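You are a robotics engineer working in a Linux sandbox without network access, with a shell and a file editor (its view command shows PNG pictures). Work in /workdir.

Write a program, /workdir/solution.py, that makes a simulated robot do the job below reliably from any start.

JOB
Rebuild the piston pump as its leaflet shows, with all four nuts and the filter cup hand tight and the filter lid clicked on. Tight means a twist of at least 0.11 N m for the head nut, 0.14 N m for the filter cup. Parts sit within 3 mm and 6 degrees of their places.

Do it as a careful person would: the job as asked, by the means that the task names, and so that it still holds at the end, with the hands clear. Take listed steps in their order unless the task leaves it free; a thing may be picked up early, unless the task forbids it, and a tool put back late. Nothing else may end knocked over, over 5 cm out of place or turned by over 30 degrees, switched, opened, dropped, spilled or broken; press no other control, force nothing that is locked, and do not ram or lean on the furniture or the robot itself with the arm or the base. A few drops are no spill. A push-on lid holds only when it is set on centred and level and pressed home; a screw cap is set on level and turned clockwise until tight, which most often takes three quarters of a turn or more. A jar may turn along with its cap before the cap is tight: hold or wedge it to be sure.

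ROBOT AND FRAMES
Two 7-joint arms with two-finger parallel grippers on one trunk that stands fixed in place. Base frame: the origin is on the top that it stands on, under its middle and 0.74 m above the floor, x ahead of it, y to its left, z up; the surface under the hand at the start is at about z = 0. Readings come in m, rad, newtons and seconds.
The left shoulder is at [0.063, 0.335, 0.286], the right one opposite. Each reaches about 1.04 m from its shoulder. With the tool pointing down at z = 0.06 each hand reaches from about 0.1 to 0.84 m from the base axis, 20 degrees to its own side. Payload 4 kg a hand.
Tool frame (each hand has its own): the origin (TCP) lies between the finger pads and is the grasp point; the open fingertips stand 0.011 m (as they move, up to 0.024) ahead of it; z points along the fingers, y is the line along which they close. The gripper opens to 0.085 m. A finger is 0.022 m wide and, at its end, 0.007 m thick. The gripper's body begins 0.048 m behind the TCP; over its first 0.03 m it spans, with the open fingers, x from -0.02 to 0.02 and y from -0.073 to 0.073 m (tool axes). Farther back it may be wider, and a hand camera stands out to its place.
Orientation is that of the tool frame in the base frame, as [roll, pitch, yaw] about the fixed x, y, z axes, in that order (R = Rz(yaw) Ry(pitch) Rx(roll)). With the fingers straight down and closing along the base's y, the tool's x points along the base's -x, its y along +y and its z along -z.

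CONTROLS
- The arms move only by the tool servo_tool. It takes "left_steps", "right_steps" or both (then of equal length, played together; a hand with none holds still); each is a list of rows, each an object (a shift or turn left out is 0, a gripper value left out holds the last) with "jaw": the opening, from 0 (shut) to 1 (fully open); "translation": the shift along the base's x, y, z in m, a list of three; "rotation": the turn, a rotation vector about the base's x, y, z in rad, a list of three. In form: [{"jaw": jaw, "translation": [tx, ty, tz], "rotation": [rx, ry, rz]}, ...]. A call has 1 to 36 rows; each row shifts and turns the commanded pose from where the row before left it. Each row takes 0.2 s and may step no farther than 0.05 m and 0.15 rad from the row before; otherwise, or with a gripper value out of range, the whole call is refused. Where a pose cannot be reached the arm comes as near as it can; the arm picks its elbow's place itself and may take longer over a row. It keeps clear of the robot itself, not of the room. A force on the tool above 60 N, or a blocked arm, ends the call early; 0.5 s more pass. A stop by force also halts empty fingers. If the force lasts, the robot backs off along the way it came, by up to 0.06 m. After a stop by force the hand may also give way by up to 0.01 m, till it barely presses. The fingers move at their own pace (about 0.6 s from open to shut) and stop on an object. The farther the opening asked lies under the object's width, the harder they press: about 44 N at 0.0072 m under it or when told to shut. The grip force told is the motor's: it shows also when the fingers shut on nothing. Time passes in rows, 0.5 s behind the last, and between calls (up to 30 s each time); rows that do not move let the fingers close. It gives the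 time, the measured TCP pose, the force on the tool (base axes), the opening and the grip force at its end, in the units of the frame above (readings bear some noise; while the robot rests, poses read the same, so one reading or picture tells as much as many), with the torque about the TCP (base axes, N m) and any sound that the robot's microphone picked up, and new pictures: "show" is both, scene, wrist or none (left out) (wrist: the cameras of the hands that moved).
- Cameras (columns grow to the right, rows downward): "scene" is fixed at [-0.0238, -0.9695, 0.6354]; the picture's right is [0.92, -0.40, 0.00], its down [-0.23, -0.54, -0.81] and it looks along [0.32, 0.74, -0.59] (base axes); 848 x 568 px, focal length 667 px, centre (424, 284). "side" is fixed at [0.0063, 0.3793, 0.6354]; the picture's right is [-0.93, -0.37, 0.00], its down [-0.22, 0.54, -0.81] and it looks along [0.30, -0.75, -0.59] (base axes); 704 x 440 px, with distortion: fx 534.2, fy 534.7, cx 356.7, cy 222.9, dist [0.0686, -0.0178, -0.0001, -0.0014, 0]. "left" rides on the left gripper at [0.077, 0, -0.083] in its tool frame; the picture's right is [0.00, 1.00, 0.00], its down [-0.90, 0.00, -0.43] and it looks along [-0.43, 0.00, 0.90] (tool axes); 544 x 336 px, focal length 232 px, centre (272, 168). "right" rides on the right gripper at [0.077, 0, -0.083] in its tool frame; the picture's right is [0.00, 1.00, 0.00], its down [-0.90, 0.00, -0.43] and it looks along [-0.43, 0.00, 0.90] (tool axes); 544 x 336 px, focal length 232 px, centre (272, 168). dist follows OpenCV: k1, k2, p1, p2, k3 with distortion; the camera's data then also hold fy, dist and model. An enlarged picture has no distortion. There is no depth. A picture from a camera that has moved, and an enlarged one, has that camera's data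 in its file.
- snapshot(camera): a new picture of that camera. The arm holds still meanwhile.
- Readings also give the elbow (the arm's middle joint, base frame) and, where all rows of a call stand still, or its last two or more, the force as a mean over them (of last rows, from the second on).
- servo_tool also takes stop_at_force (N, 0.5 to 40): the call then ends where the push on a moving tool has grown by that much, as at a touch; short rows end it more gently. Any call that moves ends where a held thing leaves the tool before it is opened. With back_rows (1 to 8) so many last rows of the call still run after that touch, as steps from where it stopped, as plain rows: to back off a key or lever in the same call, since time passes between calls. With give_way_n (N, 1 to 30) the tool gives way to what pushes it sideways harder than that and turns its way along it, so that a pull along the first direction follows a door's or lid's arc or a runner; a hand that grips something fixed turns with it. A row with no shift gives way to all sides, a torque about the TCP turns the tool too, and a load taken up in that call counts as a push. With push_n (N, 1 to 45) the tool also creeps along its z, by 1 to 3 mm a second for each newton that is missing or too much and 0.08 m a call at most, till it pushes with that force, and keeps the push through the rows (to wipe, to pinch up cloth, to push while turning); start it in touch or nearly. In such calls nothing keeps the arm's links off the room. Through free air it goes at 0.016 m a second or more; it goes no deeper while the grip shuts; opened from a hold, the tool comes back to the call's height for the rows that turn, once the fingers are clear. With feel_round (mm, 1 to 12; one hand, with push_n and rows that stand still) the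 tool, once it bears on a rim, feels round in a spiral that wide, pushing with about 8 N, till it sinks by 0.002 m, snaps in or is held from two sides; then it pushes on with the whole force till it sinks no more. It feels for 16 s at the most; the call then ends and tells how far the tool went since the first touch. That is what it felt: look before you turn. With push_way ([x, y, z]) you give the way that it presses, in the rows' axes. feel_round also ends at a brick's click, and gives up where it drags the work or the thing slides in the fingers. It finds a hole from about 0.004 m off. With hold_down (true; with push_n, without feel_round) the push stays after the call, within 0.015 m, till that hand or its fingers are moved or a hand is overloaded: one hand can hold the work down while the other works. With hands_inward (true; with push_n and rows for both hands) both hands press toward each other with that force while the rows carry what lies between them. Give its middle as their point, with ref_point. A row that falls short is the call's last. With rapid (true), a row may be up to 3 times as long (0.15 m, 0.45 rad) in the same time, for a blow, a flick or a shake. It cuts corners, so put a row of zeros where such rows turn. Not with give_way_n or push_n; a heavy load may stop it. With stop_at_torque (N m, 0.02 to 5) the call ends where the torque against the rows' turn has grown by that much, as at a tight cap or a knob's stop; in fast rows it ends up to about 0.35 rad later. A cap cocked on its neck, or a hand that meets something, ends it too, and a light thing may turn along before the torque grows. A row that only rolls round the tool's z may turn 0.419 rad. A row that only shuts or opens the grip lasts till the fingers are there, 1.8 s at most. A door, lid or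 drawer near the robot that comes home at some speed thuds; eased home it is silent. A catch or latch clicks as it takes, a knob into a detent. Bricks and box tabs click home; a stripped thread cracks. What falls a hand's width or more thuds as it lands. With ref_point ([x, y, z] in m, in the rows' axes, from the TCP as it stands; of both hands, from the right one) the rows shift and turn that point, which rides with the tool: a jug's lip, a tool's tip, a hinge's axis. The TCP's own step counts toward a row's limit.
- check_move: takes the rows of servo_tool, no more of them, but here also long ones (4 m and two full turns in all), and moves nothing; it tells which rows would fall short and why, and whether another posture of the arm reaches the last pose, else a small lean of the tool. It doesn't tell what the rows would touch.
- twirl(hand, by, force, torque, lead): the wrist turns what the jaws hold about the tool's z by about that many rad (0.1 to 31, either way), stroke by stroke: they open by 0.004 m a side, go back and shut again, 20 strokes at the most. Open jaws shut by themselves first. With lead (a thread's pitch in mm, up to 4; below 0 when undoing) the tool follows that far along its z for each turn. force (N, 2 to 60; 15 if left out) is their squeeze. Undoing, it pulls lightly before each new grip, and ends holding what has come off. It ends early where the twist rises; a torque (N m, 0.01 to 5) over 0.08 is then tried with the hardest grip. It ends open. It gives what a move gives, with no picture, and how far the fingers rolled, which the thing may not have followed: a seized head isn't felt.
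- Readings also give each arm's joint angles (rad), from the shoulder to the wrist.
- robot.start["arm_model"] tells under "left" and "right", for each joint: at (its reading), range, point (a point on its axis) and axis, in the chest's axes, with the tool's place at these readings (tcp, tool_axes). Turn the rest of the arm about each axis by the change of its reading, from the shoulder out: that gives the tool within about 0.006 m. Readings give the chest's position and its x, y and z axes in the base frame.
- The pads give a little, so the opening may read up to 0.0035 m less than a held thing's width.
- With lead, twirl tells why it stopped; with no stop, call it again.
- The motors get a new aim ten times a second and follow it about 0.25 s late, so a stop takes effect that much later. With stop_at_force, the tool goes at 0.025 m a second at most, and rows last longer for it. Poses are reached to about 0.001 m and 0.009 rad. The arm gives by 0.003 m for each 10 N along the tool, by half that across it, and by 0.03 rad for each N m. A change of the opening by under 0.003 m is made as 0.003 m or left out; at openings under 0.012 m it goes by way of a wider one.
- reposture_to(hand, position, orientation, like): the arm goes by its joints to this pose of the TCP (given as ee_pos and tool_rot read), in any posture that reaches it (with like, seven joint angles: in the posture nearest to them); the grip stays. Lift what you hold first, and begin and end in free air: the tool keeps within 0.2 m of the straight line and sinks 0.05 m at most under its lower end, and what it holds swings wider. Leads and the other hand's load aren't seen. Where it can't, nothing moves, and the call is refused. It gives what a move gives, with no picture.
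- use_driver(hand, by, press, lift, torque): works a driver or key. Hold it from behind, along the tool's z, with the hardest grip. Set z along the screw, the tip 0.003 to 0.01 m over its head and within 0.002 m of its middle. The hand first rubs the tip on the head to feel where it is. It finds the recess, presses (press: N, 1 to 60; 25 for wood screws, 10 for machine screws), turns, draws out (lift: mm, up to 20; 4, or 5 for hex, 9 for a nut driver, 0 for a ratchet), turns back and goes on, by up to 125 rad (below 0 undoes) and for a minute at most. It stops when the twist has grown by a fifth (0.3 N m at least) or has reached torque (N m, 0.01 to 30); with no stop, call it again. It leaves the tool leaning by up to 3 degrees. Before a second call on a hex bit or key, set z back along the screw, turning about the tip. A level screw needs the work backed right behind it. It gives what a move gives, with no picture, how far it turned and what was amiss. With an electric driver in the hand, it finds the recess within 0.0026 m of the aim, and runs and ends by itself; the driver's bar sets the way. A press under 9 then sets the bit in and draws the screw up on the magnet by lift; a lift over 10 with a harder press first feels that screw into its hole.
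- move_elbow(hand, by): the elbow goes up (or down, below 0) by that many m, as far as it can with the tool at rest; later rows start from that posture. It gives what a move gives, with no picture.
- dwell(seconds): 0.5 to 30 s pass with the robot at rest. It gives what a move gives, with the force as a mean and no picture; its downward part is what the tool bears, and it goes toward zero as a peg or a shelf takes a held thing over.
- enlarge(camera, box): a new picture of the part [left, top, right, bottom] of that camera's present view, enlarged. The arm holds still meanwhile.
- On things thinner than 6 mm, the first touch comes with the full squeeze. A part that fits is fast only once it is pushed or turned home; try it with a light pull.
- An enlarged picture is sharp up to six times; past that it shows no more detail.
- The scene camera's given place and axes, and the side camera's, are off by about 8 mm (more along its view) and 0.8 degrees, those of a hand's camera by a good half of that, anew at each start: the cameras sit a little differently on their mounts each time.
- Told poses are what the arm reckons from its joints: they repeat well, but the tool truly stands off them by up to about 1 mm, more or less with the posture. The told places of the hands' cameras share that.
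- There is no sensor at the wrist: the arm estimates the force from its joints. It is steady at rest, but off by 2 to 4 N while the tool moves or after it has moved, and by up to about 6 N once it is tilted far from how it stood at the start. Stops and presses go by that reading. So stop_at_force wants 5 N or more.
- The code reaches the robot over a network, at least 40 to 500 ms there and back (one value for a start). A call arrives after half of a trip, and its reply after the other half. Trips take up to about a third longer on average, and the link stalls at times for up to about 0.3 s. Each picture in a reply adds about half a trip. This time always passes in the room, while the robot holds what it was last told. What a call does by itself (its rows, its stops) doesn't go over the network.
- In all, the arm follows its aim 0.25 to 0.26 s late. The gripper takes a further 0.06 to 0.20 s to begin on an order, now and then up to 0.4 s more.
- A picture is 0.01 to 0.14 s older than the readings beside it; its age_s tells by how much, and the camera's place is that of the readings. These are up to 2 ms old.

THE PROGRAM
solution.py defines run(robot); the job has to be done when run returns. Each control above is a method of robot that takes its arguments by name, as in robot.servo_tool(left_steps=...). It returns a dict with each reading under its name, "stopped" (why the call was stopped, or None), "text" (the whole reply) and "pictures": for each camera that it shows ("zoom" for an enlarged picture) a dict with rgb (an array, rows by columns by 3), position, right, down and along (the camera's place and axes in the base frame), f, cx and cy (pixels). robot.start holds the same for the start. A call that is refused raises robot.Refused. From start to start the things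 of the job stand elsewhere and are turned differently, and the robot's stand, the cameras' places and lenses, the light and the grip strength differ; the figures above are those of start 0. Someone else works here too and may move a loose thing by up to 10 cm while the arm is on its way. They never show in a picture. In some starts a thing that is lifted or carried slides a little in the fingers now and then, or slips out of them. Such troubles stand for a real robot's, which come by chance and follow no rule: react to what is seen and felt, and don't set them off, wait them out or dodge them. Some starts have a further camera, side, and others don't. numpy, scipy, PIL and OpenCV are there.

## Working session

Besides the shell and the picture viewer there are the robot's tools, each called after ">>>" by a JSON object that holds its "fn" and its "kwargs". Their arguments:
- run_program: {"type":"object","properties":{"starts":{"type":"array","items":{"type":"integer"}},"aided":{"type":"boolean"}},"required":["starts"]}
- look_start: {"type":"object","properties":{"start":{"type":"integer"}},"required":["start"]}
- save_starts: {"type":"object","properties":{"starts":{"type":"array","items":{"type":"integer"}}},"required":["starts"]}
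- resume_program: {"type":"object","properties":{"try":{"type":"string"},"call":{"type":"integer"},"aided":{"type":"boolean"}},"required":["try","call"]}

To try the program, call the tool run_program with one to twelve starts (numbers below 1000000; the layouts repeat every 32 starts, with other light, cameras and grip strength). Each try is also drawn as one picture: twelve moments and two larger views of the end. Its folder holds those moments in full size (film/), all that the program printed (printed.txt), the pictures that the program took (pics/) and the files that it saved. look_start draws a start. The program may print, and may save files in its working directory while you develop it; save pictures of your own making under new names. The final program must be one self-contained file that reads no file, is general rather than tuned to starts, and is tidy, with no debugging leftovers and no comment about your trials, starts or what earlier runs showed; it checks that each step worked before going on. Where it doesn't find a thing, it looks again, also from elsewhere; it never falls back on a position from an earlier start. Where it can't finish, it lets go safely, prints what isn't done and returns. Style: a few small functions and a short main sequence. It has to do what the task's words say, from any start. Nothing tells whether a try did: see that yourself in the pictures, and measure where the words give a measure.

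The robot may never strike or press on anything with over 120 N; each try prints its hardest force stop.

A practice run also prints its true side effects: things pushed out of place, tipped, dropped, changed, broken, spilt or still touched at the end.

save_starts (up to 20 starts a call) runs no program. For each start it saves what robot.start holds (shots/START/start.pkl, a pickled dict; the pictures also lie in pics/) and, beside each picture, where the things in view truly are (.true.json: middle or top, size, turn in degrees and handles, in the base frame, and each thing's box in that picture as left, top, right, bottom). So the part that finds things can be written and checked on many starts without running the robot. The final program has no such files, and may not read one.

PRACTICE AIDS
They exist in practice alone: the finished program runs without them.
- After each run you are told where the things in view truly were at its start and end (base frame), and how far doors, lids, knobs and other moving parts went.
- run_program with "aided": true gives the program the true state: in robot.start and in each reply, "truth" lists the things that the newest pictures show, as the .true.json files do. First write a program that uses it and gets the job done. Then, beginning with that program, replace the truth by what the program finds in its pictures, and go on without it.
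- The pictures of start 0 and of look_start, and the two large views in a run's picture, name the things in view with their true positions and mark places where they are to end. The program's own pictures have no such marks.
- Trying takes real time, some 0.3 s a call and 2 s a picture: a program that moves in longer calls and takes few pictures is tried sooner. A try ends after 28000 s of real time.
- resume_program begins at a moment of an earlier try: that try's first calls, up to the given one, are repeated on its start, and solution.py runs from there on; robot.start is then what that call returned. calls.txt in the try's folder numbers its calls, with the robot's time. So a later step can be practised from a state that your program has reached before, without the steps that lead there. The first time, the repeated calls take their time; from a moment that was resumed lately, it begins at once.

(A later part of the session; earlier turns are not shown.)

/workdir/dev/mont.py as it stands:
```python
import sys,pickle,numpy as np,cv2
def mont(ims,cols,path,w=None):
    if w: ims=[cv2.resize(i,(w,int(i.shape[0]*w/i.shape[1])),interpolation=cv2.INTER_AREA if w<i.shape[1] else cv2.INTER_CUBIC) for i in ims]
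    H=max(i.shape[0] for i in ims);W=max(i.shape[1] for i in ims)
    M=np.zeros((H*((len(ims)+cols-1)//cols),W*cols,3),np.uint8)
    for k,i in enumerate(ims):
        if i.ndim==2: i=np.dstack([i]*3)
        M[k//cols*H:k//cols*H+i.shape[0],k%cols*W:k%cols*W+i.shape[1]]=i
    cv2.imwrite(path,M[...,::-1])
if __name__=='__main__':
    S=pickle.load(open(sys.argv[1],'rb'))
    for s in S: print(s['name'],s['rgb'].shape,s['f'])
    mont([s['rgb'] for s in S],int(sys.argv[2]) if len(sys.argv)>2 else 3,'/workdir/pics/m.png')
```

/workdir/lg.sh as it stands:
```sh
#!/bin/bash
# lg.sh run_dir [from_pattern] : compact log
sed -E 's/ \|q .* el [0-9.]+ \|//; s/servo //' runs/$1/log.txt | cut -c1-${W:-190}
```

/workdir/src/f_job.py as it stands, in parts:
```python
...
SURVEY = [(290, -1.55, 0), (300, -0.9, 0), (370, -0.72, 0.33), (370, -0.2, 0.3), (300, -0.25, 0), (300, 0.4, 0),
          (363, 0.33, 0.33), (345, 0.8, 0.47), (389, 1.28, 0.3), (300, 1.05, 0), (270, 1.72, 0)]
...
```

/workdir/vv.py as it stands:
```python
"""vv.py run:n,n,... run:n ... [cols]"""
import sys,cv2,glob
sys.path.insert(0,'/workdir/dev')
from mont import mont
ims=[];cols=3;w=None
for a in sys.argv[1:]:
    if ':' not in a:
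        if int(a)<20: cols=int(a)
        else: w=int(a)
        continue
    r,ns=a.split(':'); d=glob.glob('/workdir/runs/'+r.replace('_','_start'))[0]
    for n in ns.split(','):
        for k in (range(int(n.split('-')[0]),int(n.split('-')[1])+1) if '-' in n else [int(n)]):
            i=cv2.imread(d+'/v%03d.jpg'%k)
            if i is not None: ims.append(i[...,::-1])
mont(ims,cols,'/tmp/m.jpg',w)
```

```bash
cd /workdir && W=210 ./lg.sh 025_start74 | awk '/STEP 3/,0' | grep -v "^ found" | awk '!/^  #[0-9]+ [0-9.]+ [0-9]+  \[.*w 85/' | head -90
```

```text
STEP 3 disc valve call 103 real 202
  #105 184.9 23  [ 300.4 -194.2  167.5] F [0.6, 0.7, 0.0] Mz 0.17 w 26.7 0.2
  #106 188.8 2 {'stop_at_force': 14} [ 300.7 -194.    89.2] F [0.3, -0.4, 0.5] Mz 0.15 w 26.7 0.1
 fit hover disc valve [ 300.05 -194.49    0.  ] yaw 2.7 tilt [0. 0.] moved [-0.09 -0.61  0.  ] score 0.72
 fit 25 recognise [ 299.99 -193.63   -1.67] yaw 2.8 tilt [0. 0.] score 0.75
  #109 191.8 2  [ 300.2 -193.4   55.1] F [-0.3, 0.0, 0.0] Mz -0.03 w 26.7 0.1
  #110 193.8 6 {'stop_at_force': 8} [ 300.1 -193.4   29.7] F [-0.6, -0.9, -0.5] Mz 0.09 w 26.7 0.2
  #111 195.3 2  [ 300.2 -193.3   29.9] F [-0.7, -0.9, -0.6] Mz 0.09 w 14.9 26.8
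  #112 196.9 3  [ 300.1 -193.7   70. ] F [0.2, -0.2, -0.1] Mz -0.01 w 14.9 27.3
  #113 200.2 7  [330.5 -34.7 179.6] F [0.5, -1.2, -0.4] Mz 0.14 w 14.9 26.4
 fit 26 measure_load [330.57 -33.96 147.33] yaw -88.6 tilt [-0.09  0.11] score 0.67
 fit  measure_load(free) [330.6  -33.9  147.66] yaw -87.2 tilt [-0.28 -1.54] score 0.75
 fit 27 measure_pump [ 330.27 -105.34   -0.57] yaw 90.1 tilt [0. 0.] score 0.53
  #116 203.6 2  [330.  -93.3 180.5] F [-0.5, -1.1, -1.7] Mz 0.19 w 14.9 26.5
  #117 206.2 2 {'stop_at_force': 10} [330.1 -93.4 137. ] F [-0.4, -0.6, 0.0] Mz 0.19 w 14.9 26.6
 fit 28 measure_load [330.18 -91.99 104.4 ] yaw -91.4 tilt [0.33 0.24] score 0.65
 fit  measure_load(free) [330.32 -92.49 105.64] yaw -92.1 tilt [-0.41 -1.76] score 0.75
  #119 207.9 1  [329.7 -94.9 138.2] F [-0.4, 0.1, -0.6] Mz 0.13 w 14.9 26.4
 fit 29 measure_load [329.95 -93.23 105.68] yaw -89.3 tilt [-0.01  0.05] score 0.64
 fit  measure_load(free) [330.12 -93.78 106.99] yaw -88.3 tilt [-0.79 -2.11] score 0.75
  #121 209.5 1  [330.3 -95.7 138.4] F [0.5, -0.8, 0.3] Mz 0.1 w 14.9 26.6
 fit 30 measure_load [330.32 -94.41 105.64] yaw -89.7 tilt [0.11 0.1 ] score 0.64
 fit  measure_load(free) [330.49 -94.58 106.43] yaw -89.1 tilt [-0.82 -2.1 ] score 0.75
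  #123 211.2 1  [330.  -94.7 138.3] F [0.1, -1.4, -0.6] Mz 0.12 w 14.9 26.5
 fit 31 measure_load [329.91 -93.04 105.11] yaw -90.4 tilt [0.21 0.19] score 0.64
 fit  measure_load(free) [330.09 -93.6  106.48] yaw -87.5 tilt [-0.69 -2.13] score 0.75
  #125 212.8 1  [330.4 -95.6 138. ] F [0.7, -1.2, -0.4] Mz 0.09 w 14.9 26.4
  #126 216.1 9 {'stop_at_force': 7} [330.3 -95.7 131.8] F [-1.3, -0.5, 1.0] Mz 0.16 w 14.9 26.8 stopped in row 9 (right hand): the force on the tool changed by as much as was asked; the commanded pose now lies 
 fit 32 measure_load [330.35 -94.06  98.95] yaw -88.7 tilt [0.3  0.28] score 0.59
 fit  measure_load(free) [330.48 -94.54 100.02] yaw -88.5 tilt [-0.32 -1.97] score 0.69
  #128 218.2 2  [330.5 -95.6 131.7] F [-1.1, -0.5, 0.5] Mz 0.16 w 23.8 0.1
  #129 219.5 2  [330.8 -95.  183. ] F [-0.6, -0.3, 0.1] Mz 0.01 w 23.8 0.1
 fit 33 measure_pump [ 330.51 -105.42    0.21] yaw 89.9 tilt [0. 0.] score 0.53
 fit 34 seen_on_pump [331.08 -94.41 102.03] yaw 86.0 tilt [0. 0.] score 0.40
  #132 222.6 1  [330.9 -95.2 191.6] F [-0.5, -0.8, 0.8] Mz 0.16 w 26.7 0.0
 fit hover disc valve [331.08 -94.41   0.  ] yaw 86.0 tilt [0. 0.] moved [   0.      0.   -102.03] score 0.00
 fit 35 recognise [331.08 -94.41   0.  ] yaw 86.0 tilt [0. 0.] score 0.00
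PRINT Trying again: the disc valve is not where it was seen.
SURVEY
 mount [-3.89  0.91 -0.54] [2.   6.77 5.09] pump [ 330.4  -104.94   -0.  ] yaw 90.0 tilt [0. 0.]
  #159 288.8 36  [363.6 -34.4 171.6] F [-1.3, -1.3, -1.0] Mz 0.18 w 26.7 0.0
  #160 290.1 2  [323.6  11.2 160.1] F [-1.0, -0.8, 0.2] Mz 0.01 w 26.7 0.1
  #161 294.5 2 {'stop_at_force': 14} [324.4  11.   90.3] F [0.7, -1.7, 1.7] Mz 0.12 w 26.7 0.1
 fit hover disc valve [323.36  11.24   0.  ] yaw -1.7 tilt [0. 0.] moved [-0.51  0.26  0.  ] score 0.69
 fit 36 recognise [323.94  11.48  -1.23] yaw -0.7 tilt [0. 0.] score 0.71
  #164 297.7 2  [324.   11.2  54.2] F [-1.2, 0.1, -0.5] Mz 0.22 w 26.7 0.1
  #165 299.8 6 {'stop_at_force': 8} [323.8  11.5  29.2] F [0.1, -0.4, -1.7] Mz 0.2 w 26.7 0.0
  #166 301.9 2  [323.5  11.1  30. ] F [0.5, -0.7, 2.6] Mz 0.13 w 14.9 26.9
  #167 303.4 3  [323.5  10.9  68.8] F [-0.2, -1.2, -0.2] Mz 0.1 w 14.9 26.6
  #168 311.6 36  [330.  -30.  181.2] F [0.4, -0.9, 0.1] Mz 0.0 w 14.9 26.8
  #169 313.1 3  [331.  -33.4 181.2] F [0.8, -0.6, 0.1] Mz -0.09 w 14.9 26.7
 fit 37 measure_load [330.28 -31.87 148.94] yaw -88.8 tilt [-0.03 -0.23] score 0.64
 fit  measure_load(free) [330.16 -31.31 148.71] yaw -89.7 tilt [ 0.34 -1.97] score 0.75
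 fit 38 measure_pump [ 330.65 -105.2    -0.22] yaw 90.1 tilt [0. 0.] score 0.58
  #172 315.8 3  [330.5 -95.4 181.1] F [-0.4, -0.4, -0.7] Mz -0.05 w 14.9 27.0
  #173 318.5 2 {'stop_at_force': 10} [331.9 -95.  147.8] F [0.2, -1.3, -1.3] Mz 0.13 w 14.9 26.7 stopped in row 2 (right hand): the force on the tool changed by as much as was asked; the commanded pose now lies
 fit 39 measure_load [331.78 -96.4  115.5 ] yaw -88.4 tilt [-0.19 -0.03] score 0.41
 fit  measure_load(free) [331.81 -96.53 116.14] yaw -91.8 tilt [-0.38 -1.  ] score 0.42
 fit 40 measure_load(free) [331.84 -91.99 116.98] yaw -89.7 tilt [ -0.57 -16.17] score 0.78
  #175 320.5 2  [330.5 -90.6 142.7] F [0.4, -3.7, 9.6] Mz 0.14 w 14.9 26.7
 fit 41 measure_load [330.22 -96.45 111.67] yaw -92.4 tilt [ 0.2  -2.84] score 0.58
 fit  measure_load(free) [330.22 -96.58 111.9 ] yaw -92.5 tilt [ 0.12 -2.66] score 0.59
 fit  measure_load(free) [330.41 -93.73 109.5 ] yaw -90.8 tilt [-0.66 -9.99] score 0.57
  #177 322.2 1  [330.9 -88.6 139.7] F [-0.2, -7.7, 14.1] Mz 0.15 w 14.9 26.8
 fit 42 measure_load [330.81 -96.45 109.74] yaw -92.5 tilt [0.13 0.07] score 0.56
 fit  measure_load(free) [330.98 -96.25 110.39] yaw -89.6 tilt [-0.51 -1.6 ] score 0.65
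  #179 323.9 1  [330.7 -87.  137.1] F [0.7, -8.1, 16.9] Mz 0.04 w 14.9 26.9
 fit 43 measure_load [330.93 -96.07 108.71] yaw -91.4 tilt [-0.01  0.12] score 0.54
 fit  measure_load(free) [331.08 -96.33 110.32] yaw -88.0 tilt [-0.56 -1.  ] score 0.62
  #181 325.7 1  [331.4 -85.8 135.7] F [0.6, -9.2, 19.5] Mz 0.09 w 14.9 26.9
  #182 327.5 9 {'stop_at_force': 7} [331.7 -85.6 135.4] F [-0.6, -0.3, 2.0] Mz 0.17 w 14.9 27.3 stopped in row 5 (right hand): the force on the tool changed by as much as was asked; the commanded pose now lies 
 fit 44 measure_load [332.32 -96.17 109.44] yaw -86.5 tilt [-0.05 -0.16] score 0.49
 fit 45 measure_load(free) [332.1  -96.13 110.5 ] yaw -89.6 tilt [ 0.93 -1.44] score 0.55
 fit  measure_load(free) [331.67 -92.1  107.9 ] yaw -92.0 tilt [  1.7  -13.44] score 0.61
  #184 336.1 2 {'push_n': 9, 'feel_round': 3, 'push_way': [0, 0, -1]} [328.5 -89.6 135.3] F [0.9, -0.5, 0.6] Mz 0.06 w 14.9 27.3 the right tool went since the first touch: [-0.0033, -0.0038, 0.0002] stopped in 
  #185 338.0 9 {'stop_at_force': 7} [328.9 -89.3 134.8] F [0.3, -0.5, 0.7] Mz 0.08 w 14.9 26.7 stopped in row 5 (right hand): the force on the tool changed by as much as was asked; the commanded pose now lies o
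 fit 46 measure_load [329.14 -95.5  107.21] yaw -92.7 tilt [  0.61 -14.01] score 0.59
 fit  measure_load(free) [329.21 -95.27 107.14] yaw -94.0 tilt [  0.2  -14.74] score 0.61
  #187 348.8 2 {'push_n': 9, 'feel_round': 3, 'push_way': [0, 0, -1]} [333.3 -89.6 135.1] F [-1.5, -0.6, -0.4] Mz -0.06 w 14.9 26.5 the right tool went since the first touch: [0.0043, -0.0001, 0.0004] stopped i
  #188 350.6 9 {'stop_at_force': 7} [333.5 -89.3 135.2] F [-0.5, -0.7, -0.1] Mz -0.09 w 14.9 27.4 stopped in row 5 (right hand): the force on the tool changed by as much as was asked; the commanded pose now lie
 fit 47 measure_load [333.34 -94.66 107.27] yaw -92.3 tilt [  1.22 -14.66] score 0.58
 fit  measure_load(free) [333.82 -93.81 107.14] yaw -92.4 tilt [ -0.56 -17.61] score 0.65
  #190 368.6 2 {'push_n': 9, 'feel_round': 3, 'push_way': [0, 0, -1]} [331.1 -93.1 135.1] F [-4.1, 7.6, 6.6] Mz 0.14 w 14.9 26.6 the right tool went since the first touch: [-0.0023, -0.0039, 0.0]
  #191 370.5 9 {'stop_at_force': 7} [330.7 -92.6 134.3] F [0.4, 0.6, 1.1] Mz 0.1 w 14.9 27.0 stopped in row 5 (right hand): the force on the tool changed by as much as was asked; the commanded pose now lies on 
 fit 48 measure_load [331.44 -97.05 106.42] yaw -90.8 tilt [  0.24 -18.3 ] score 0.65
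 fit  measure_load(free) [331.56 -96.96 106.48] yaw -91.8 tilt [ -0.26 -18.7 ] score 0.64
  #193 388.5 2 {'push_n': 9, 'feel_round': 3, 'push_way': [0, 0, -1]} [330.  -89.3 134.4] F [-2.2, -6.4, 10.1] Mz 0.13 w 14.9 26.8 the right tool went since the first touch: [-0.001, 0.003, 0.0004]
PRINT Trying again: the disc valve does not go into its place.
 fit 49 measure_load [330.63 -93.83 106.66] yaw -89.3 tilt [  1.16 -17.49] score 0.66
 fit  measure_load(free) [330.71 -93.78 106.73] yaw -91.0 tilt [  0.8  -17.81] score 0.65
```

```bash
cd /workdir && python vv.py 025_74:25,26,27,31,32,33,34,35,39 3
```

```text
(no output)
```

View /tmp/m.jpg

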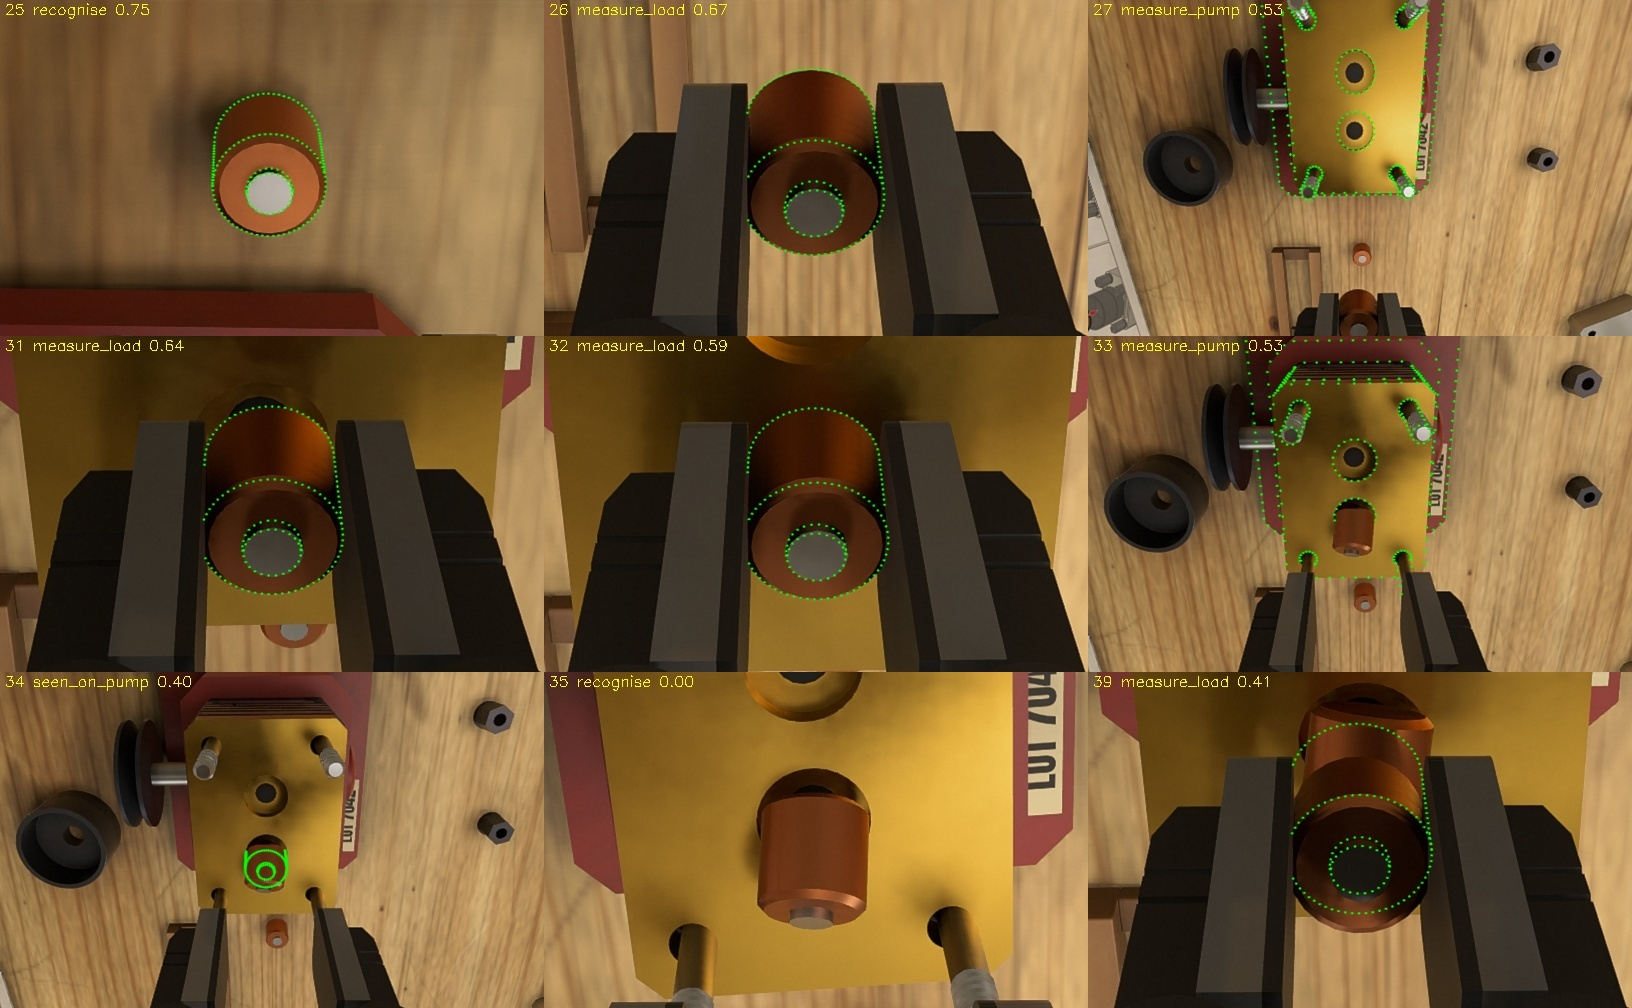

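```bash
cd /workdir && cat > st.sh <<'EOF'
#!/bin/bash
# st.sh run step [lines]: log of one step without survey moves
./lg.sh $1 | awk -v s="STEP $2 " -v e="STEP $(($2+1)) " 'index($0,e)==1{exit} index($0,s)==1{p=1} /^SURVEY/{q=1;if(p)print} /^ mount/{q=0} p&&!q' | grep -v "^ found" | sed -E "s/stopped in row ([0-9]+) \(right hand\): the (force|torque).*/STOP\1 \2/; s/\{'stop_at_force': ([0-9]+)\}/sf\1/; s/\{'stop_at_torque': ([0-9.]+)\}/st\1/; s/  +/ /g" | head -${3:-70}
EOF
chmod +x st.sh; W=260 ./st.sh 025_start69 6 100 | tail -n +17
```

```text
 fit measure_load(free) [ 310.7 -174.77 138.86] yaw -90.3 tilt [-0.24 -0.3 ] score 0.69
 #205 297.1 9 sf7 [ 311.4 -175.5 161. ] F [-1.1, 0.5, 0.6] Mz 0.11 w 12.9 41.0
 #206 299.0 5 sf7 [ 311. -175.1 157.8] F [0.1, -0.4, 0.1] Mz 0.03 w 12.9 40.6 STOP5 force
 fit 62 measure_load [ 310.12 -173.74 126.84] yaw -90.3 tilt [0.02 0.49] score 0.66
 fit measure_load(free) [ 310.09 -174.09 127.64] yaw -89.7 tilt [-0.28 -0.59] score 0.70
 #208 300.8 2 [ 311.3 -175.5 157.8] F [0.1, 0.2, -0.2] Mz 0.18 w 22.0 0.0
 #209 301.9 2 [ 311.6 -175.6 210.1] F [-0.7, -1.6, -0.8] Mz -0.01 w 22.0 0.0
 fit 63 measure_pump [ 329.25 -204.13 0.9 ] yaw 89.9 tilt [0. 0.] score 0.50
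 fit 64 seen_on_pump [ 309.98 -174.41 127.71] yaw 90.8 tilt [0. 0.] score 0.73
 #211 309.5 31 [ 309.3 -174.6 210.1] F [0.1, -0.3, -0.8] Mz -0.02 w 22.0 0.1
 #212 312.2 2 sf12 [ 309.6 -173.8 161.8] F [0.0, -0.8, 0.7] Mz 0.03 w 22.0 0.0
 #213 313.6 2 [ 309.4 -174.1 162.1] F [-0.5, -1.4, 0.6] Mz 0.04 w 12.9 40.9
 #214 319.0 23 st0.35 [ 310. -176.1 161.2] F [0.0, -3.8, -0.3] Mz 0.22 w 12.9 41.6
 #215 320.8 2 [ 310. -176.1 161.1] F [0.2, 0.3, -0.3] Mz 0.2 w 21.3 0.2
 #216 326.5 25 [ 310.1 -171.9 162.2] F [-1.3, -0.9, 0.0] Mz 0.06 w 21.3 0.1
 #217 328.1 2 [ 310.2 -174.5 161.9] F [-0.2, -6.5, 0.9] Mz -0.01 w 12.9 40.9
 #218 334.3 25 st0.35 [ 310.7 -175.3 161.1] F [1.2, -8.9, -0.9] Mz 0.01 w 13.3 40.4
 #219 336.1 2 [ 310.7 -175.3 161. ] F [-0.4, 0.2, -1.1] Mz 0.01 w 21.3 0.0
 #220 341.8 25 [ 309.8 -171.9 162.2] F [-1.1, -0.1, -0.1] Mz -0.11 w 21.3 0.0
 #221 343.3 2 [ 309.3 -174.7 161.9] F [-1.4, -6.5, 0.3] Mz 0.02 w 12.9 40.8
 #222 349.1 25 st0.35 [ 310.2 -175.7 161.1] F [0.8, -9.2, -0.3] Mz -0.15 w 12.9 40.6
 #223 350.9 2 [ 310.2 -175.8 161.1] F [-0.5, -0.3, -0.5] Mz -0.09 w 21.3 0.1
 #224 356.7 25 [ 310. -170.4 159.4] F [-2.0, -3.4, 0.7] Mz -0.08 w 21.3 1.0
 #225 358.1 2 [ 309.8 -174.8 159.3] F [0.3, -10.3, 2.3] Mz -0.23 w 12.9 40.7
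 #226 363.2 25 st0.35 [ 311.5 -173.7 158.7] F [-1.4, -0.5, 0.5] Mz 0.02 w 13.3 40.4 STOP11 torque
 #227 367.0 15 st0.35 [ 310.3 -175.9 158.2] F [-0.7, -3.5, 0.0] Mz 0.09 w 13.3 40.6
 #228 368.7 2 [ 310.3 -176. 158.1] F [1.0, 0.5, -0.2] Mz 0.01 w 21.3 0.2
 #229 374.5 25 [ 311.2 -171.4 159.1] F [-0.7, -0.1, -0.1] Mz -0.08 w 21.3 0.0
 #230 376.1 2 [ 310.8 -174.8 159. ] F [-0.8, -7.6, 2.2] Mz 0.04 w 12.9 40.7
 #231 381.9 25 st0.35 [ 310.9 -174.7 157.9] F [0.4, -8.8, -0.5] Mz 0.0 w 12.9 40.9
 #232 383.6 2 [ 310.9 -174.7 157.9] F [0.0, -0.6, -0.5] Mz -0.02 w 21.3 0.0
 #233 389.6 26 [ 311.6 -171.4 159.2] F [-0.8, -2.3, 0.8] Mz -0.13 w 21.3 1.1
 #234 391.2 2 [ 310.9 -174.6 159. ] F [-0.9, -7.4, 0.1] Mz 0.04 w 12.9 40.6
 #235 397.0 25 st0.35 [ 311.1 -174.6 157.9] F [-0.9, -9.4, 0.8] Mz 0.01 w 12.9 40.6
 #236 398.7 2 [ 311.1 -174.6 157.9] F [-1.1, -0.4, 0.8] Mz 0.03 w 21.3 0.0
 #237 404.7 26 [ 310.9 -171.7 159.1] F [-1.3, -3.4, -0.2] Mz 0.05 w 21.3 1.0
 #238 406.1 2 [ 310.9 -174.7 159.4] F [-0.9, -9.9, 1.5] Mz 0.02 w 14.8 41.0
 #239 408.6 9 st0.35 [ 310.8 -174.6 159.1] F [-1.6, -8.9, 1.9] Mz -0.02 w 14.8 41.3
 #240 410.2 4 st0.35 [ 310.9 -174.5 159. ] F [-1.5, -7.0, 2.6] Mz 0.15 w 14.8 40.7
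 #241 411.8 4 st0.35 [ 310.9 -174.5 158.9] F [-0.3, -7.0, 0.5] Mz 0.0 w 14.8 40.7
 #242 413.4 4 st0.35 [ 311.2 -174.6 158.6] F [-0.4, -6.1, 2.3] Mz -0.08 w 14.8 40.8
 #243 415.3 4 st0.35 [ 311.1 -174.7 158.5] F [-1.7, -9.9, 2.1] Mz -0.02 w 14.8 40.9
 #244 416.8 4 st0.35 [ 311.1 -174.5 158.4] F [-2.0, -10.0, 0.4] Mz -0.1 w 14.8 40.6
 #245 418.6 2 [ 311.1 -174.5 158.4] F [-2.0, -0.8, 0.5] Mz -0.11 w 21.7 0.0
 #246 423.3 20 [ 309.6 -171.7 157.5] F [-0.3, -0.6, -0.2] Mz -0.06 w 21.7 0.1
 #247 424.9 2 [ 308.6 -172.6 157.3] F [-1.8, -2.7, 0.5] Mz 0.06 w 14.8 40.0
 #248 426.4 4 st0.35 [ 310.3 -171.6 157. ] F [1.5, -1.9, -0.2] Mz 0.28 w 14.8 41.2
 #249 427.9 4 st0.35 [ 312.5 -171.8 157.1] F [6.5, -3.7, -0.7] Mz 0.09 w 14.8 40.5
 #250 429.4 4 st0.35 [ 313.6 -173.4 157. ] F [8.6, -7.8, 0.4] Mz 0.12 w 14.8 40.8
 #251 431.0 4 st0.35 [ 313.6 -175.4 157. ] F [8.9, -12.1, -1.1] Mz 0.08 w 14.8 40.7
 #252 432.6 4 st0.35 [ 312.5 -176.9 156.8] F [5.5, -14.6, -0.6] Mz -0.02 w 14.8 40.5
 #253 434.1 4 st0.35 [ 311. -173.5 156.9] F [3.7, -6.2, -0.3] Mz 0.08 w 13.3 41.1
 #254 435.5 3 st0.35 [ 311.3 -173.5 156.8] F [4.9, -8.0, -0.7] Mz 0.12 w 13.3 40.6
 #255 437.3 2 [ 311.2 -173.6 156.8] F [-0.3, 0.0, -0.5] Mz -0.18 w 21.3 0.0
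 #256 443.2 26 [ 309.1 -170.8 157.2] F [-0.7, -0.7, -0.4] Mz -0.07 w 21.3 0.0
 #257 444.8 2 [ 309. -174.7 157.1] F [0.3, -6.5, 1.3] Mz 0.05 w 13.3 41.1
 #258 446.7 4 st0.35 [ 308.9 -173.3 156.8] F [-0.9, -4.1, 0.4] Mz 0.16 w 14.8 40.4
 #259 448.0 2 [ 309.1 -171.3 156.7] F [-1.0, -0.6, -0.5] Mz 0.0 w 20.9 0.0
 #260 449.2 2 [ 309.4 -171.4 210.6] F [-0.4, -0.5, -0.9] Mz -0.03 w 20.9 0.0
 fit 65 measure_pump [ 328.8 -203.77 0.05] yaw 89.8 tilt [0. 0.] score 0.62
 fit 66 seen_on_pump [ 309.62 -174.25 121.64] yaw 111.8 tilt [0. 0.] score 0.61
```

```bash
cd /workdir && grep -n "twirl" runs/0*/log.txt runs/0*/printed.txt | cut -c1-520 | head -30; ls dev
```

```text
runs/012_start15/log.txt:28:  #19 223.8 twirl 0 {'hand': 'right', 'by': 6.28, 'lead': 1.0, 'torque': 0.15} [ 349.5 -135.2  158.2] F [-0.3, 1.6, -1.6] M [-0.37, -0.28, 0.2] w 0.0211 0.0 ['fingers rolled: 6.283', 'strokes: 3']
runs/012_start15/log.txt:54:  #21 256.0 twirl 0 {'hand': 'right', 'by': 6.28, 'lead': 1.0, 'torque': 0.15} [ 349.6 -134.9  157.9] F [0.7, 0.5, -0.6] M [0.04, -0.04, 0.13] w 0.0211 0.1 ['fingers rolled: 6.283', 'strokes: 4']
runs/012_start15/log.txt:80:  #23 288.8 twirl 0 {'hand': 'right', 'by': 6.28, 'lead': 1.0, 'torque': 0.15} [ 349.4 -135.5  157.7] F [0.6, 1.5, -0.3] M [-0.13, -0.25, -0.08] w 0.0211 0.1 ['fingers rolled: 6.283', 'strokes: 4']
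runs/012_start15/log.txt:106:  #25 321.3 twirl 0 {'hand': 'right', 'by': 6.28, 'lead': 1.0, 'torque': 0.15} [ 349.5 -135.2  157.2] F [-0.5, -0.3, -2.5] M [0.03, -0.23, 0.05] w 0.0211 0.0 ['fingers rolled: 6.283', 'strokes: 4']
runs/013_start15/log.txt:2:  #2 389.2 twirl 0 {'hand': 'right', 'by': 31, 'lead': 1.0, 'torque': 0.15} [ 349.7 -135.2  155.2] F [0.5, 1.7, -1.5] M [-0.06, -0.23, 0.12] w 0.0211 0.1 ['fingers rolled: 12.462', 'strokes: 7', 'stopped: the twist at the wrist rose to the torque asked for']
runs/013_start15/log.txt:32:  #22 478.2 twirl 0 {'hand': 'right', 'by': 31, 'lead': 1.0, 'torque': 0.15} [311.5 -74.9 157.8] F [1.9, 1.6, -0.6] M [-0.12, 0.0, -0.04] w 0.0211 0.1 ['fingers rolled: 17.453', 'strokes: 6']
runs/013_start15/log.txt:36:  #24 550.7 twirl 0 {'hand': 'right', 'by': 31, 'lead': 1.0, 'torque': 0.15} [311.9 -75.  158. ] F [2.6, 1.8, -0.8] M [-0.24, 0.17, -0.02] w 0.0211 0.1 ['fingers rolled: 15.708', 'strokes: 6']
runs/014_start15/log.txt:45:  #31 581.2 twirl 0 {'hand': 'right', 'by': 31, 'lead': 1.0, 'torque': 0.15} [ 308.5 -138.6  158.4] F [1.1, 0.7, 0.2] M [-0.07, -0.04, -0.08] w 0.0 26.4 ['fingers rolled: 0.0', 'strokes: 0', 'stopped: the jaws are shut, and hold nothing']
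runs/014_start15/log.txt:110:  #69 689.1 twirl 0 {'hand': 'right', 'by': 31, 'lead': 1.0, 'torque': 0.2} [ 330.7 -104.6  164.7] F [0.2, -0.3, -1.9] M [-0.04, -0.32, -0.03] w 0.0736 0.1 ['fingers rolled: 17.453', 'strokes: 6']
runs/015_start15/log.txt:45:  #31 712.5 twirl 0 {'hand': 'right', 'by': 31, 'lead': 1.0, 'torque': 0.15} [ 310.2 -136.   150.6] F [-0.2, 0.7, -2.0] M [-0.01, -0.19, -0.06] q [2.974, -0.384, 2.176, 2.169, 0.428, 0.801, -2.723] w 0.0128 0.1 ['fingers rolled: 14.312', 'strokes: 5']
runs/015_start15/log.txt:111:  #70 816.4 twirl 0 {'hand': 'right', 'by': 31, 'lead': 1.5, 'torque': 0.2} [ 329.3 -106.5  164.8] F [0.9, -0.5, 0.1] M [0.2, -0.13, -0.1] q [3.06, -0.41, 2.201, 2.065, 0.438, 0.866, -2.686] w 0.0736 0.0 ['fingers rolled: 15.708', 'strokes: 6']
runs/015_start15/log.txt:112:  #71 843.0 twirl 0 {'hand': 'right', 'by': 31, 'lead': 1.5, 'torque': 0.2} [ 329.2 -106.   164.7] F [0.8, -0.7, -0.9] M [0.17, -0.12, -0.13] q [2.922, -0.578, 1.89, 2.058, 0.672, 1.004, -1.824] w 0.0739 0.0 ['fingers rolled: 2.496', 'strokes: 3', 'stopped: the twist at the wrist rose to the torque asked for']
runs/016_start15/log.txt:23:  #16 487.9 twirl 0 {'hand': 'right', 'by': 3.141592653589793, 'lead': 1.0, 'torque': 0.15} [301.2 -57.4 152.9] F [-0.3, 2.2, -1.0] M [-0.3, -0.22, 0.09] q [0.682, 0.356, -0.209, 1.995, 0.101, 0.81, -1.71] el [0.1759, -0.2431, 0.6811] w 0.0211 0.0 ['fingers rolled: 3.142', 'strokes: 2']
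runs/016_start15/log.txt:26:  #18 501.7 twirl 0 {'hand': 'right', 'by': 3.141592653589793, 'lead': 1.0, 'torque': 0.15} [318.9 -71.4 152.9] F [-1.2, -0.1, -1.5] M [0.15, -0.28, -0.11] q [0.607, 0.353, -0.222, 2.002, 0.105, 0.792, -1.646] el [0.1811, -0.2531, 0.6811] w 0.0211 0.0 ['fingers rolled: 3.142', 'strokes: 2']
runs/016_start15/log.txt:29:  #20 524.1 twirl 0 {'hand': 'right', 'by': 3.141592653589793, 'lead': 1.0, 'torque': 0.15} [306.1 -66.5 152.5] F [2.3, 1.0, -3.2] M [-0.11, 0.05, 0.05] q [0.058, 0.616, -1.112, 1.969, 0.649, 1.004, -0.75] el [0.299, -0.325, 0.632] w 0.0211 0.2 ['fingers rolled: 2.705', 'strokes: 3', 'stopped: the twist at the wrist rose to the torque asked for']
c1.py
cov.py
d1.py
d2.py
d3.py
e1.py
e2.py
e3.py
e4.py
lib.py
mont.py
o2.py
ortho.py
s1.py
s2.py
shapefit.py
state15.py
sub.py
t1.py
t1main.py
t2main.py
t3main.py
t4main.py
wrap.py
xlib.py
```

```bash
cd /workdir && W=260 ./st.sh 025_start75 6 100 | tail -n +19 | cut -c1-130; W=260 ./st.sh 025_start75 7 100 | tail -n +24| cut -c1-130
```

```text
 fit 60 measure_load [261.64 -22.82 139. ] yaw 90.0 tilt [-0.21 0.19] score 0.68
 fit measure_load(free) [261.73 -22.84 138.99] yaw 90.0 tilt [-0.71 0.2 ] score 0.66
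 #207 315.2 9 sf7 [261.4 -24.4 162.2] F [1.3, 0.7, -0.1] Mz 0.12 w 12.8 42.2
 #208 317.4 7 sf7 [261.4 -25. 158.4] F [1.7, -0.5, -0.1] Mz 0.24 w 12.8 42.1 STOP7 force
 fit 61 measure_load [261.88 -24.06 127.79] yaw 90.0 tilt [-0.26 0.39] score 0.64
 fit measure_load(free) [261.88 -23.98 127.83] yaw 90.2 tilt [-0.18 0.23] score 0.69
 #210 319.1 2 [261.5 -24.1 158.4] F [1.3, -0.6, -1.3] Mz 0.17 w 22.0 0.1
 #211 320.2 2 [261.8 -24.2 209.4] F [1.7, -0.5, -1.1] Mz 0.08 w 22.0 0.0
 fit 62 measure_pump [280.78 -52.75 0.35] yaw 89.9 tilt [0. 0.] score 0.59
 fit 63 seen_on_pump [261.68 -24.02 127.09] yaw 89.6 tilt [0. 0.] score 0.66
 #213 324.4 15 [261.7 -24. 209.7] F [1.9, -0.4, 0.0] Mz 0.33 w 22.0 0.2
 #214 327.0 2 sf12 [261.3 -23.6 161.6] F [0.3, 0.4, -1.1] Mz 0.22 w 22.0 0.0
 #215 328.6 2 [261.6 -24.5 161.2] F [2.7, -1.8, 0.1] Mz 0.25 w 12.8 41.2
 #216 334.4 26 st0.35 [261.5 -24.6 160.1] F [0.6, -2.9, 0.9] Mz 0.24 w 13.3 41.9
 #217 335.7 2 [261.7 -23.9 161.4] F [0.7, 0.3, -0.1] Mz 0.17 w 21.2 0.0
 #218 336.8 2 [261.1 -24.5 209.8] F [2.8, 1.7, -2.9] Mz 0.0 w 21.2 0.1
 fit 64 measure_pump [281.16 -52.47 0.19] yaw 89.7 tilt [0. 0.] score 0.45
 fit 65 seen_on_pump [262.17 -22.46 125.61] yaw 142.7 tilt [0. 0.] score 0.70
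PRINT Trying again: the head nut is not down on its seat.
 #220 338.3 1 [261.2 -24.3 209.3] F [3.0, 1.6, -2.7] Mz -0.02 w 21.2 0.0
 fit 66 measure_pump [281.16 -52.55 0.24] yaw 89.7 tilt [0. 0.] score 0.47
 fit 67 seen_on_pump [262.18 -22.39 125.45] yaw 143.1 tilt [0. 0.] score 0.71
 #222 346.7 36 [262.7 -22.1 209.2] F [1.1, 0.7, -0.4] Mz 0.22 w 21.2 0.0
 #223 347.8 2 [263.2 -22.2 209.2] F [1.0, 0.1, -1.0] Mz 0.16 w 21.2 0.1
 #224 350.4 2 sf12 [261.3 -22.1 160.9] F [1.0, 0.6, -0.3] Mz 0.35 w 21.2 0.0
 #225 351.7 2 [262.1 -24.1 161.1] F [2.4, -2.4, 1.4] Mz 0.18 w 12.8 41.8
 #226 357.4 25 st0.35 [262. -23.7 160.1] F [1.6, -3.4, 0.2] Mz 0.26 w 12.8 42.3
 #227 358.7 2 [261.8 -21.9 161.1] F [1.8, -0.2, -0.8] Mz 0.09 w 21.2 0.1
 #228 364.4 25 [262.2 -22.2 160.9] F [0.5, 0.0, -0.2] Mz 0.21 w 21.2 0.1
 #229 365.7 2 [262.2 -24. 160.9] F [2.6, -1.7, -0.1] Mz 0.07 w 12.8 41.7
 #230 371.4 25 st0.35 [261.7 -23.9 159.9] F [2.6, -2.7, -1.2] Mz 0.11 w 12.8 41.6
 #231 372.9 2 [261.6 -22. 161.2] F [1.3, 0.7, -1.0] Mz -0.11 w 21.2 0.2
 #232 378.6 25 [261.4 -21.9 158.8] F [1.3, -0.6, -0.2] Mz 0.07 w 21.2 0.1
 #233 379.9 2 [262.4 -24.1 159. ] F [2.8, -2.2, 0.3] Mz 0.17 w 12.8 41.3
 #234 385.6 25 st0.35 [261.8 -23.6 157.9] F [2.1, -2.8, -1.2] Mz 0.16 w 13.3 41.4
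 #235 386.9 2 [261.3 -21.9 158.8] F [1.2, 0.3, -2.5] Mz 0.2 w 21.2 0.0
 #236 388.0 2 [261.8 -22.4 209.5] F [1.8, 1.2, -1.6] Mz 0.05 w 21.2 0.1
 fit 68 measure_pump [281.28 -52.66 0.17] yaw 89.7 tilt [0. 0.] score 0.49
 fit 69 seen_on_pump [262.3 -22.72 123.15] yaw 83.1 tilt [0. 0.] score 0.71
 fit 74 measure_load [300.21 -82.71 127.1 ] yaw -90.0 tilt [0.04 0.5 ] score 0.58
 fit measure_load(free) [300.24 -82.84 127.52] yaw -90.0 tilt [-0.02 -0.42] score 0.60
 #258 429.5 2 [299.4 -83.3 158.2] F [0.7, -0.2, 0.6] Mz 0.11 w 22.0 0.0
 #259 430.6 2 [299.5 -82.6 209.5] F [0.0, 0.7, -2.3] Mz 0.18 w 22.0 0.0
 fit 75 measure_pump [281.44 -52.81 -0.23] yaw 89.9 tilt [0. 0.] score 0.55
 fit 76 seen_on_pump [300.3 -82.53 126.19] yaw 90.6 tilt [0. 0.] score 0.68
 #261 437.8 30 [299.9 -83.1 208.9] F [1.1, 0.4, -0.5] Mz 0.21 w 22.0 0.0
 #262 440.4 2 sf12 [299.9 -82.2 161.1] F [0.5, 0.4, 0.8] Mz 0.31 w 22.0 0.0
 #263 441.8 2 [299. -84. 160.9] F [-0.4, -3.4, 2.1] Mz 0.25 w 12.8 41.6
 #264 446.8 22 st0.35 [299.3 -85.3 160.2] F [0.5, -4.5, -0.8] Mz -0.04 w 12.8 41.9
 #265 448.8 2 [299.3 -85.3 160.2] F [1.7, 1.6, -0.9] Mz -0.02 w 21.2 0.1
 #266 454.4 25 [301. -80.7 160.5] F [0.3, -0.6, -0.8] Mz 0.1 w 21.2 0.7
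 #267 455.9 2 [300.5 -84.2 160.5] F [2.8, -8.7, 1.7] Mz 0.13 w 12.8 41.9
 #268 461.8 25 st0.35 [299.9 -83.4 159.5] F [3.1, -9.5, -0.5] Mz 0.14 w 12.8 42.4
 #269 463.5 2 [299.9 -83.3 159.5] F [2.3, 0.7, -0.5] Mz 0.13 w 21.2 0.0
 #270 469.2 25 [300.3 -80.5 160.6] F [1.0, -1.6, -1.2] Mz 0.03 w 21.2 1.1
 #271 470.6 2 [300.6 -84.2 160.2] F [1.7, -7.0, 0.2] Mz 0.21 w 12.8 41.7
 #272 476.6 25 st0.35 [299.9 -83.6 159.2] F [0.1, -7.6, -1.1] Mz 0.23 w 12.8 41.5
 #273 478.4 2 [299.9 -83.6 159.2] F [1.2, 0.7, -1.1] Mz 0.16 w 21.2 0.1
 #274 484.1 25 [300.5 -80.3 160.5] F [1.0, -0.3, -1.7] Mz 0.22 w 21.2 0.5
 #275 485.4 2 [301.6 -83.9 160.5] F [2.7, -5.2, 1.9] Mz 0.09 w 12.8 41.4
 #276 491.1 25 st0.35 [300.2 -82.6 159.4] F [1.3, -6.8, -1.3] Mz 0.01 w 13.3 41.4
 #277 492.8 2 [300.3 -82.6 159.4] F [0.5, -1.0, -1.0] Mz 0.05 w 21.2 0.1
 #278 494.0 2 [300.3 -80.2 210.4] F [1.7, 1.3, -1.5] Mz 0.09 w 21.2 0.1
 fit 77 measure_pump [281.43 -53.12 0.68] yaw 90.0 tilt [0. 0.] score 0.54
 fit 78 seen_on_pump [300.51 -82.68 123.57] yaw 132.7 tilt [0. 0.] score 0.67
```

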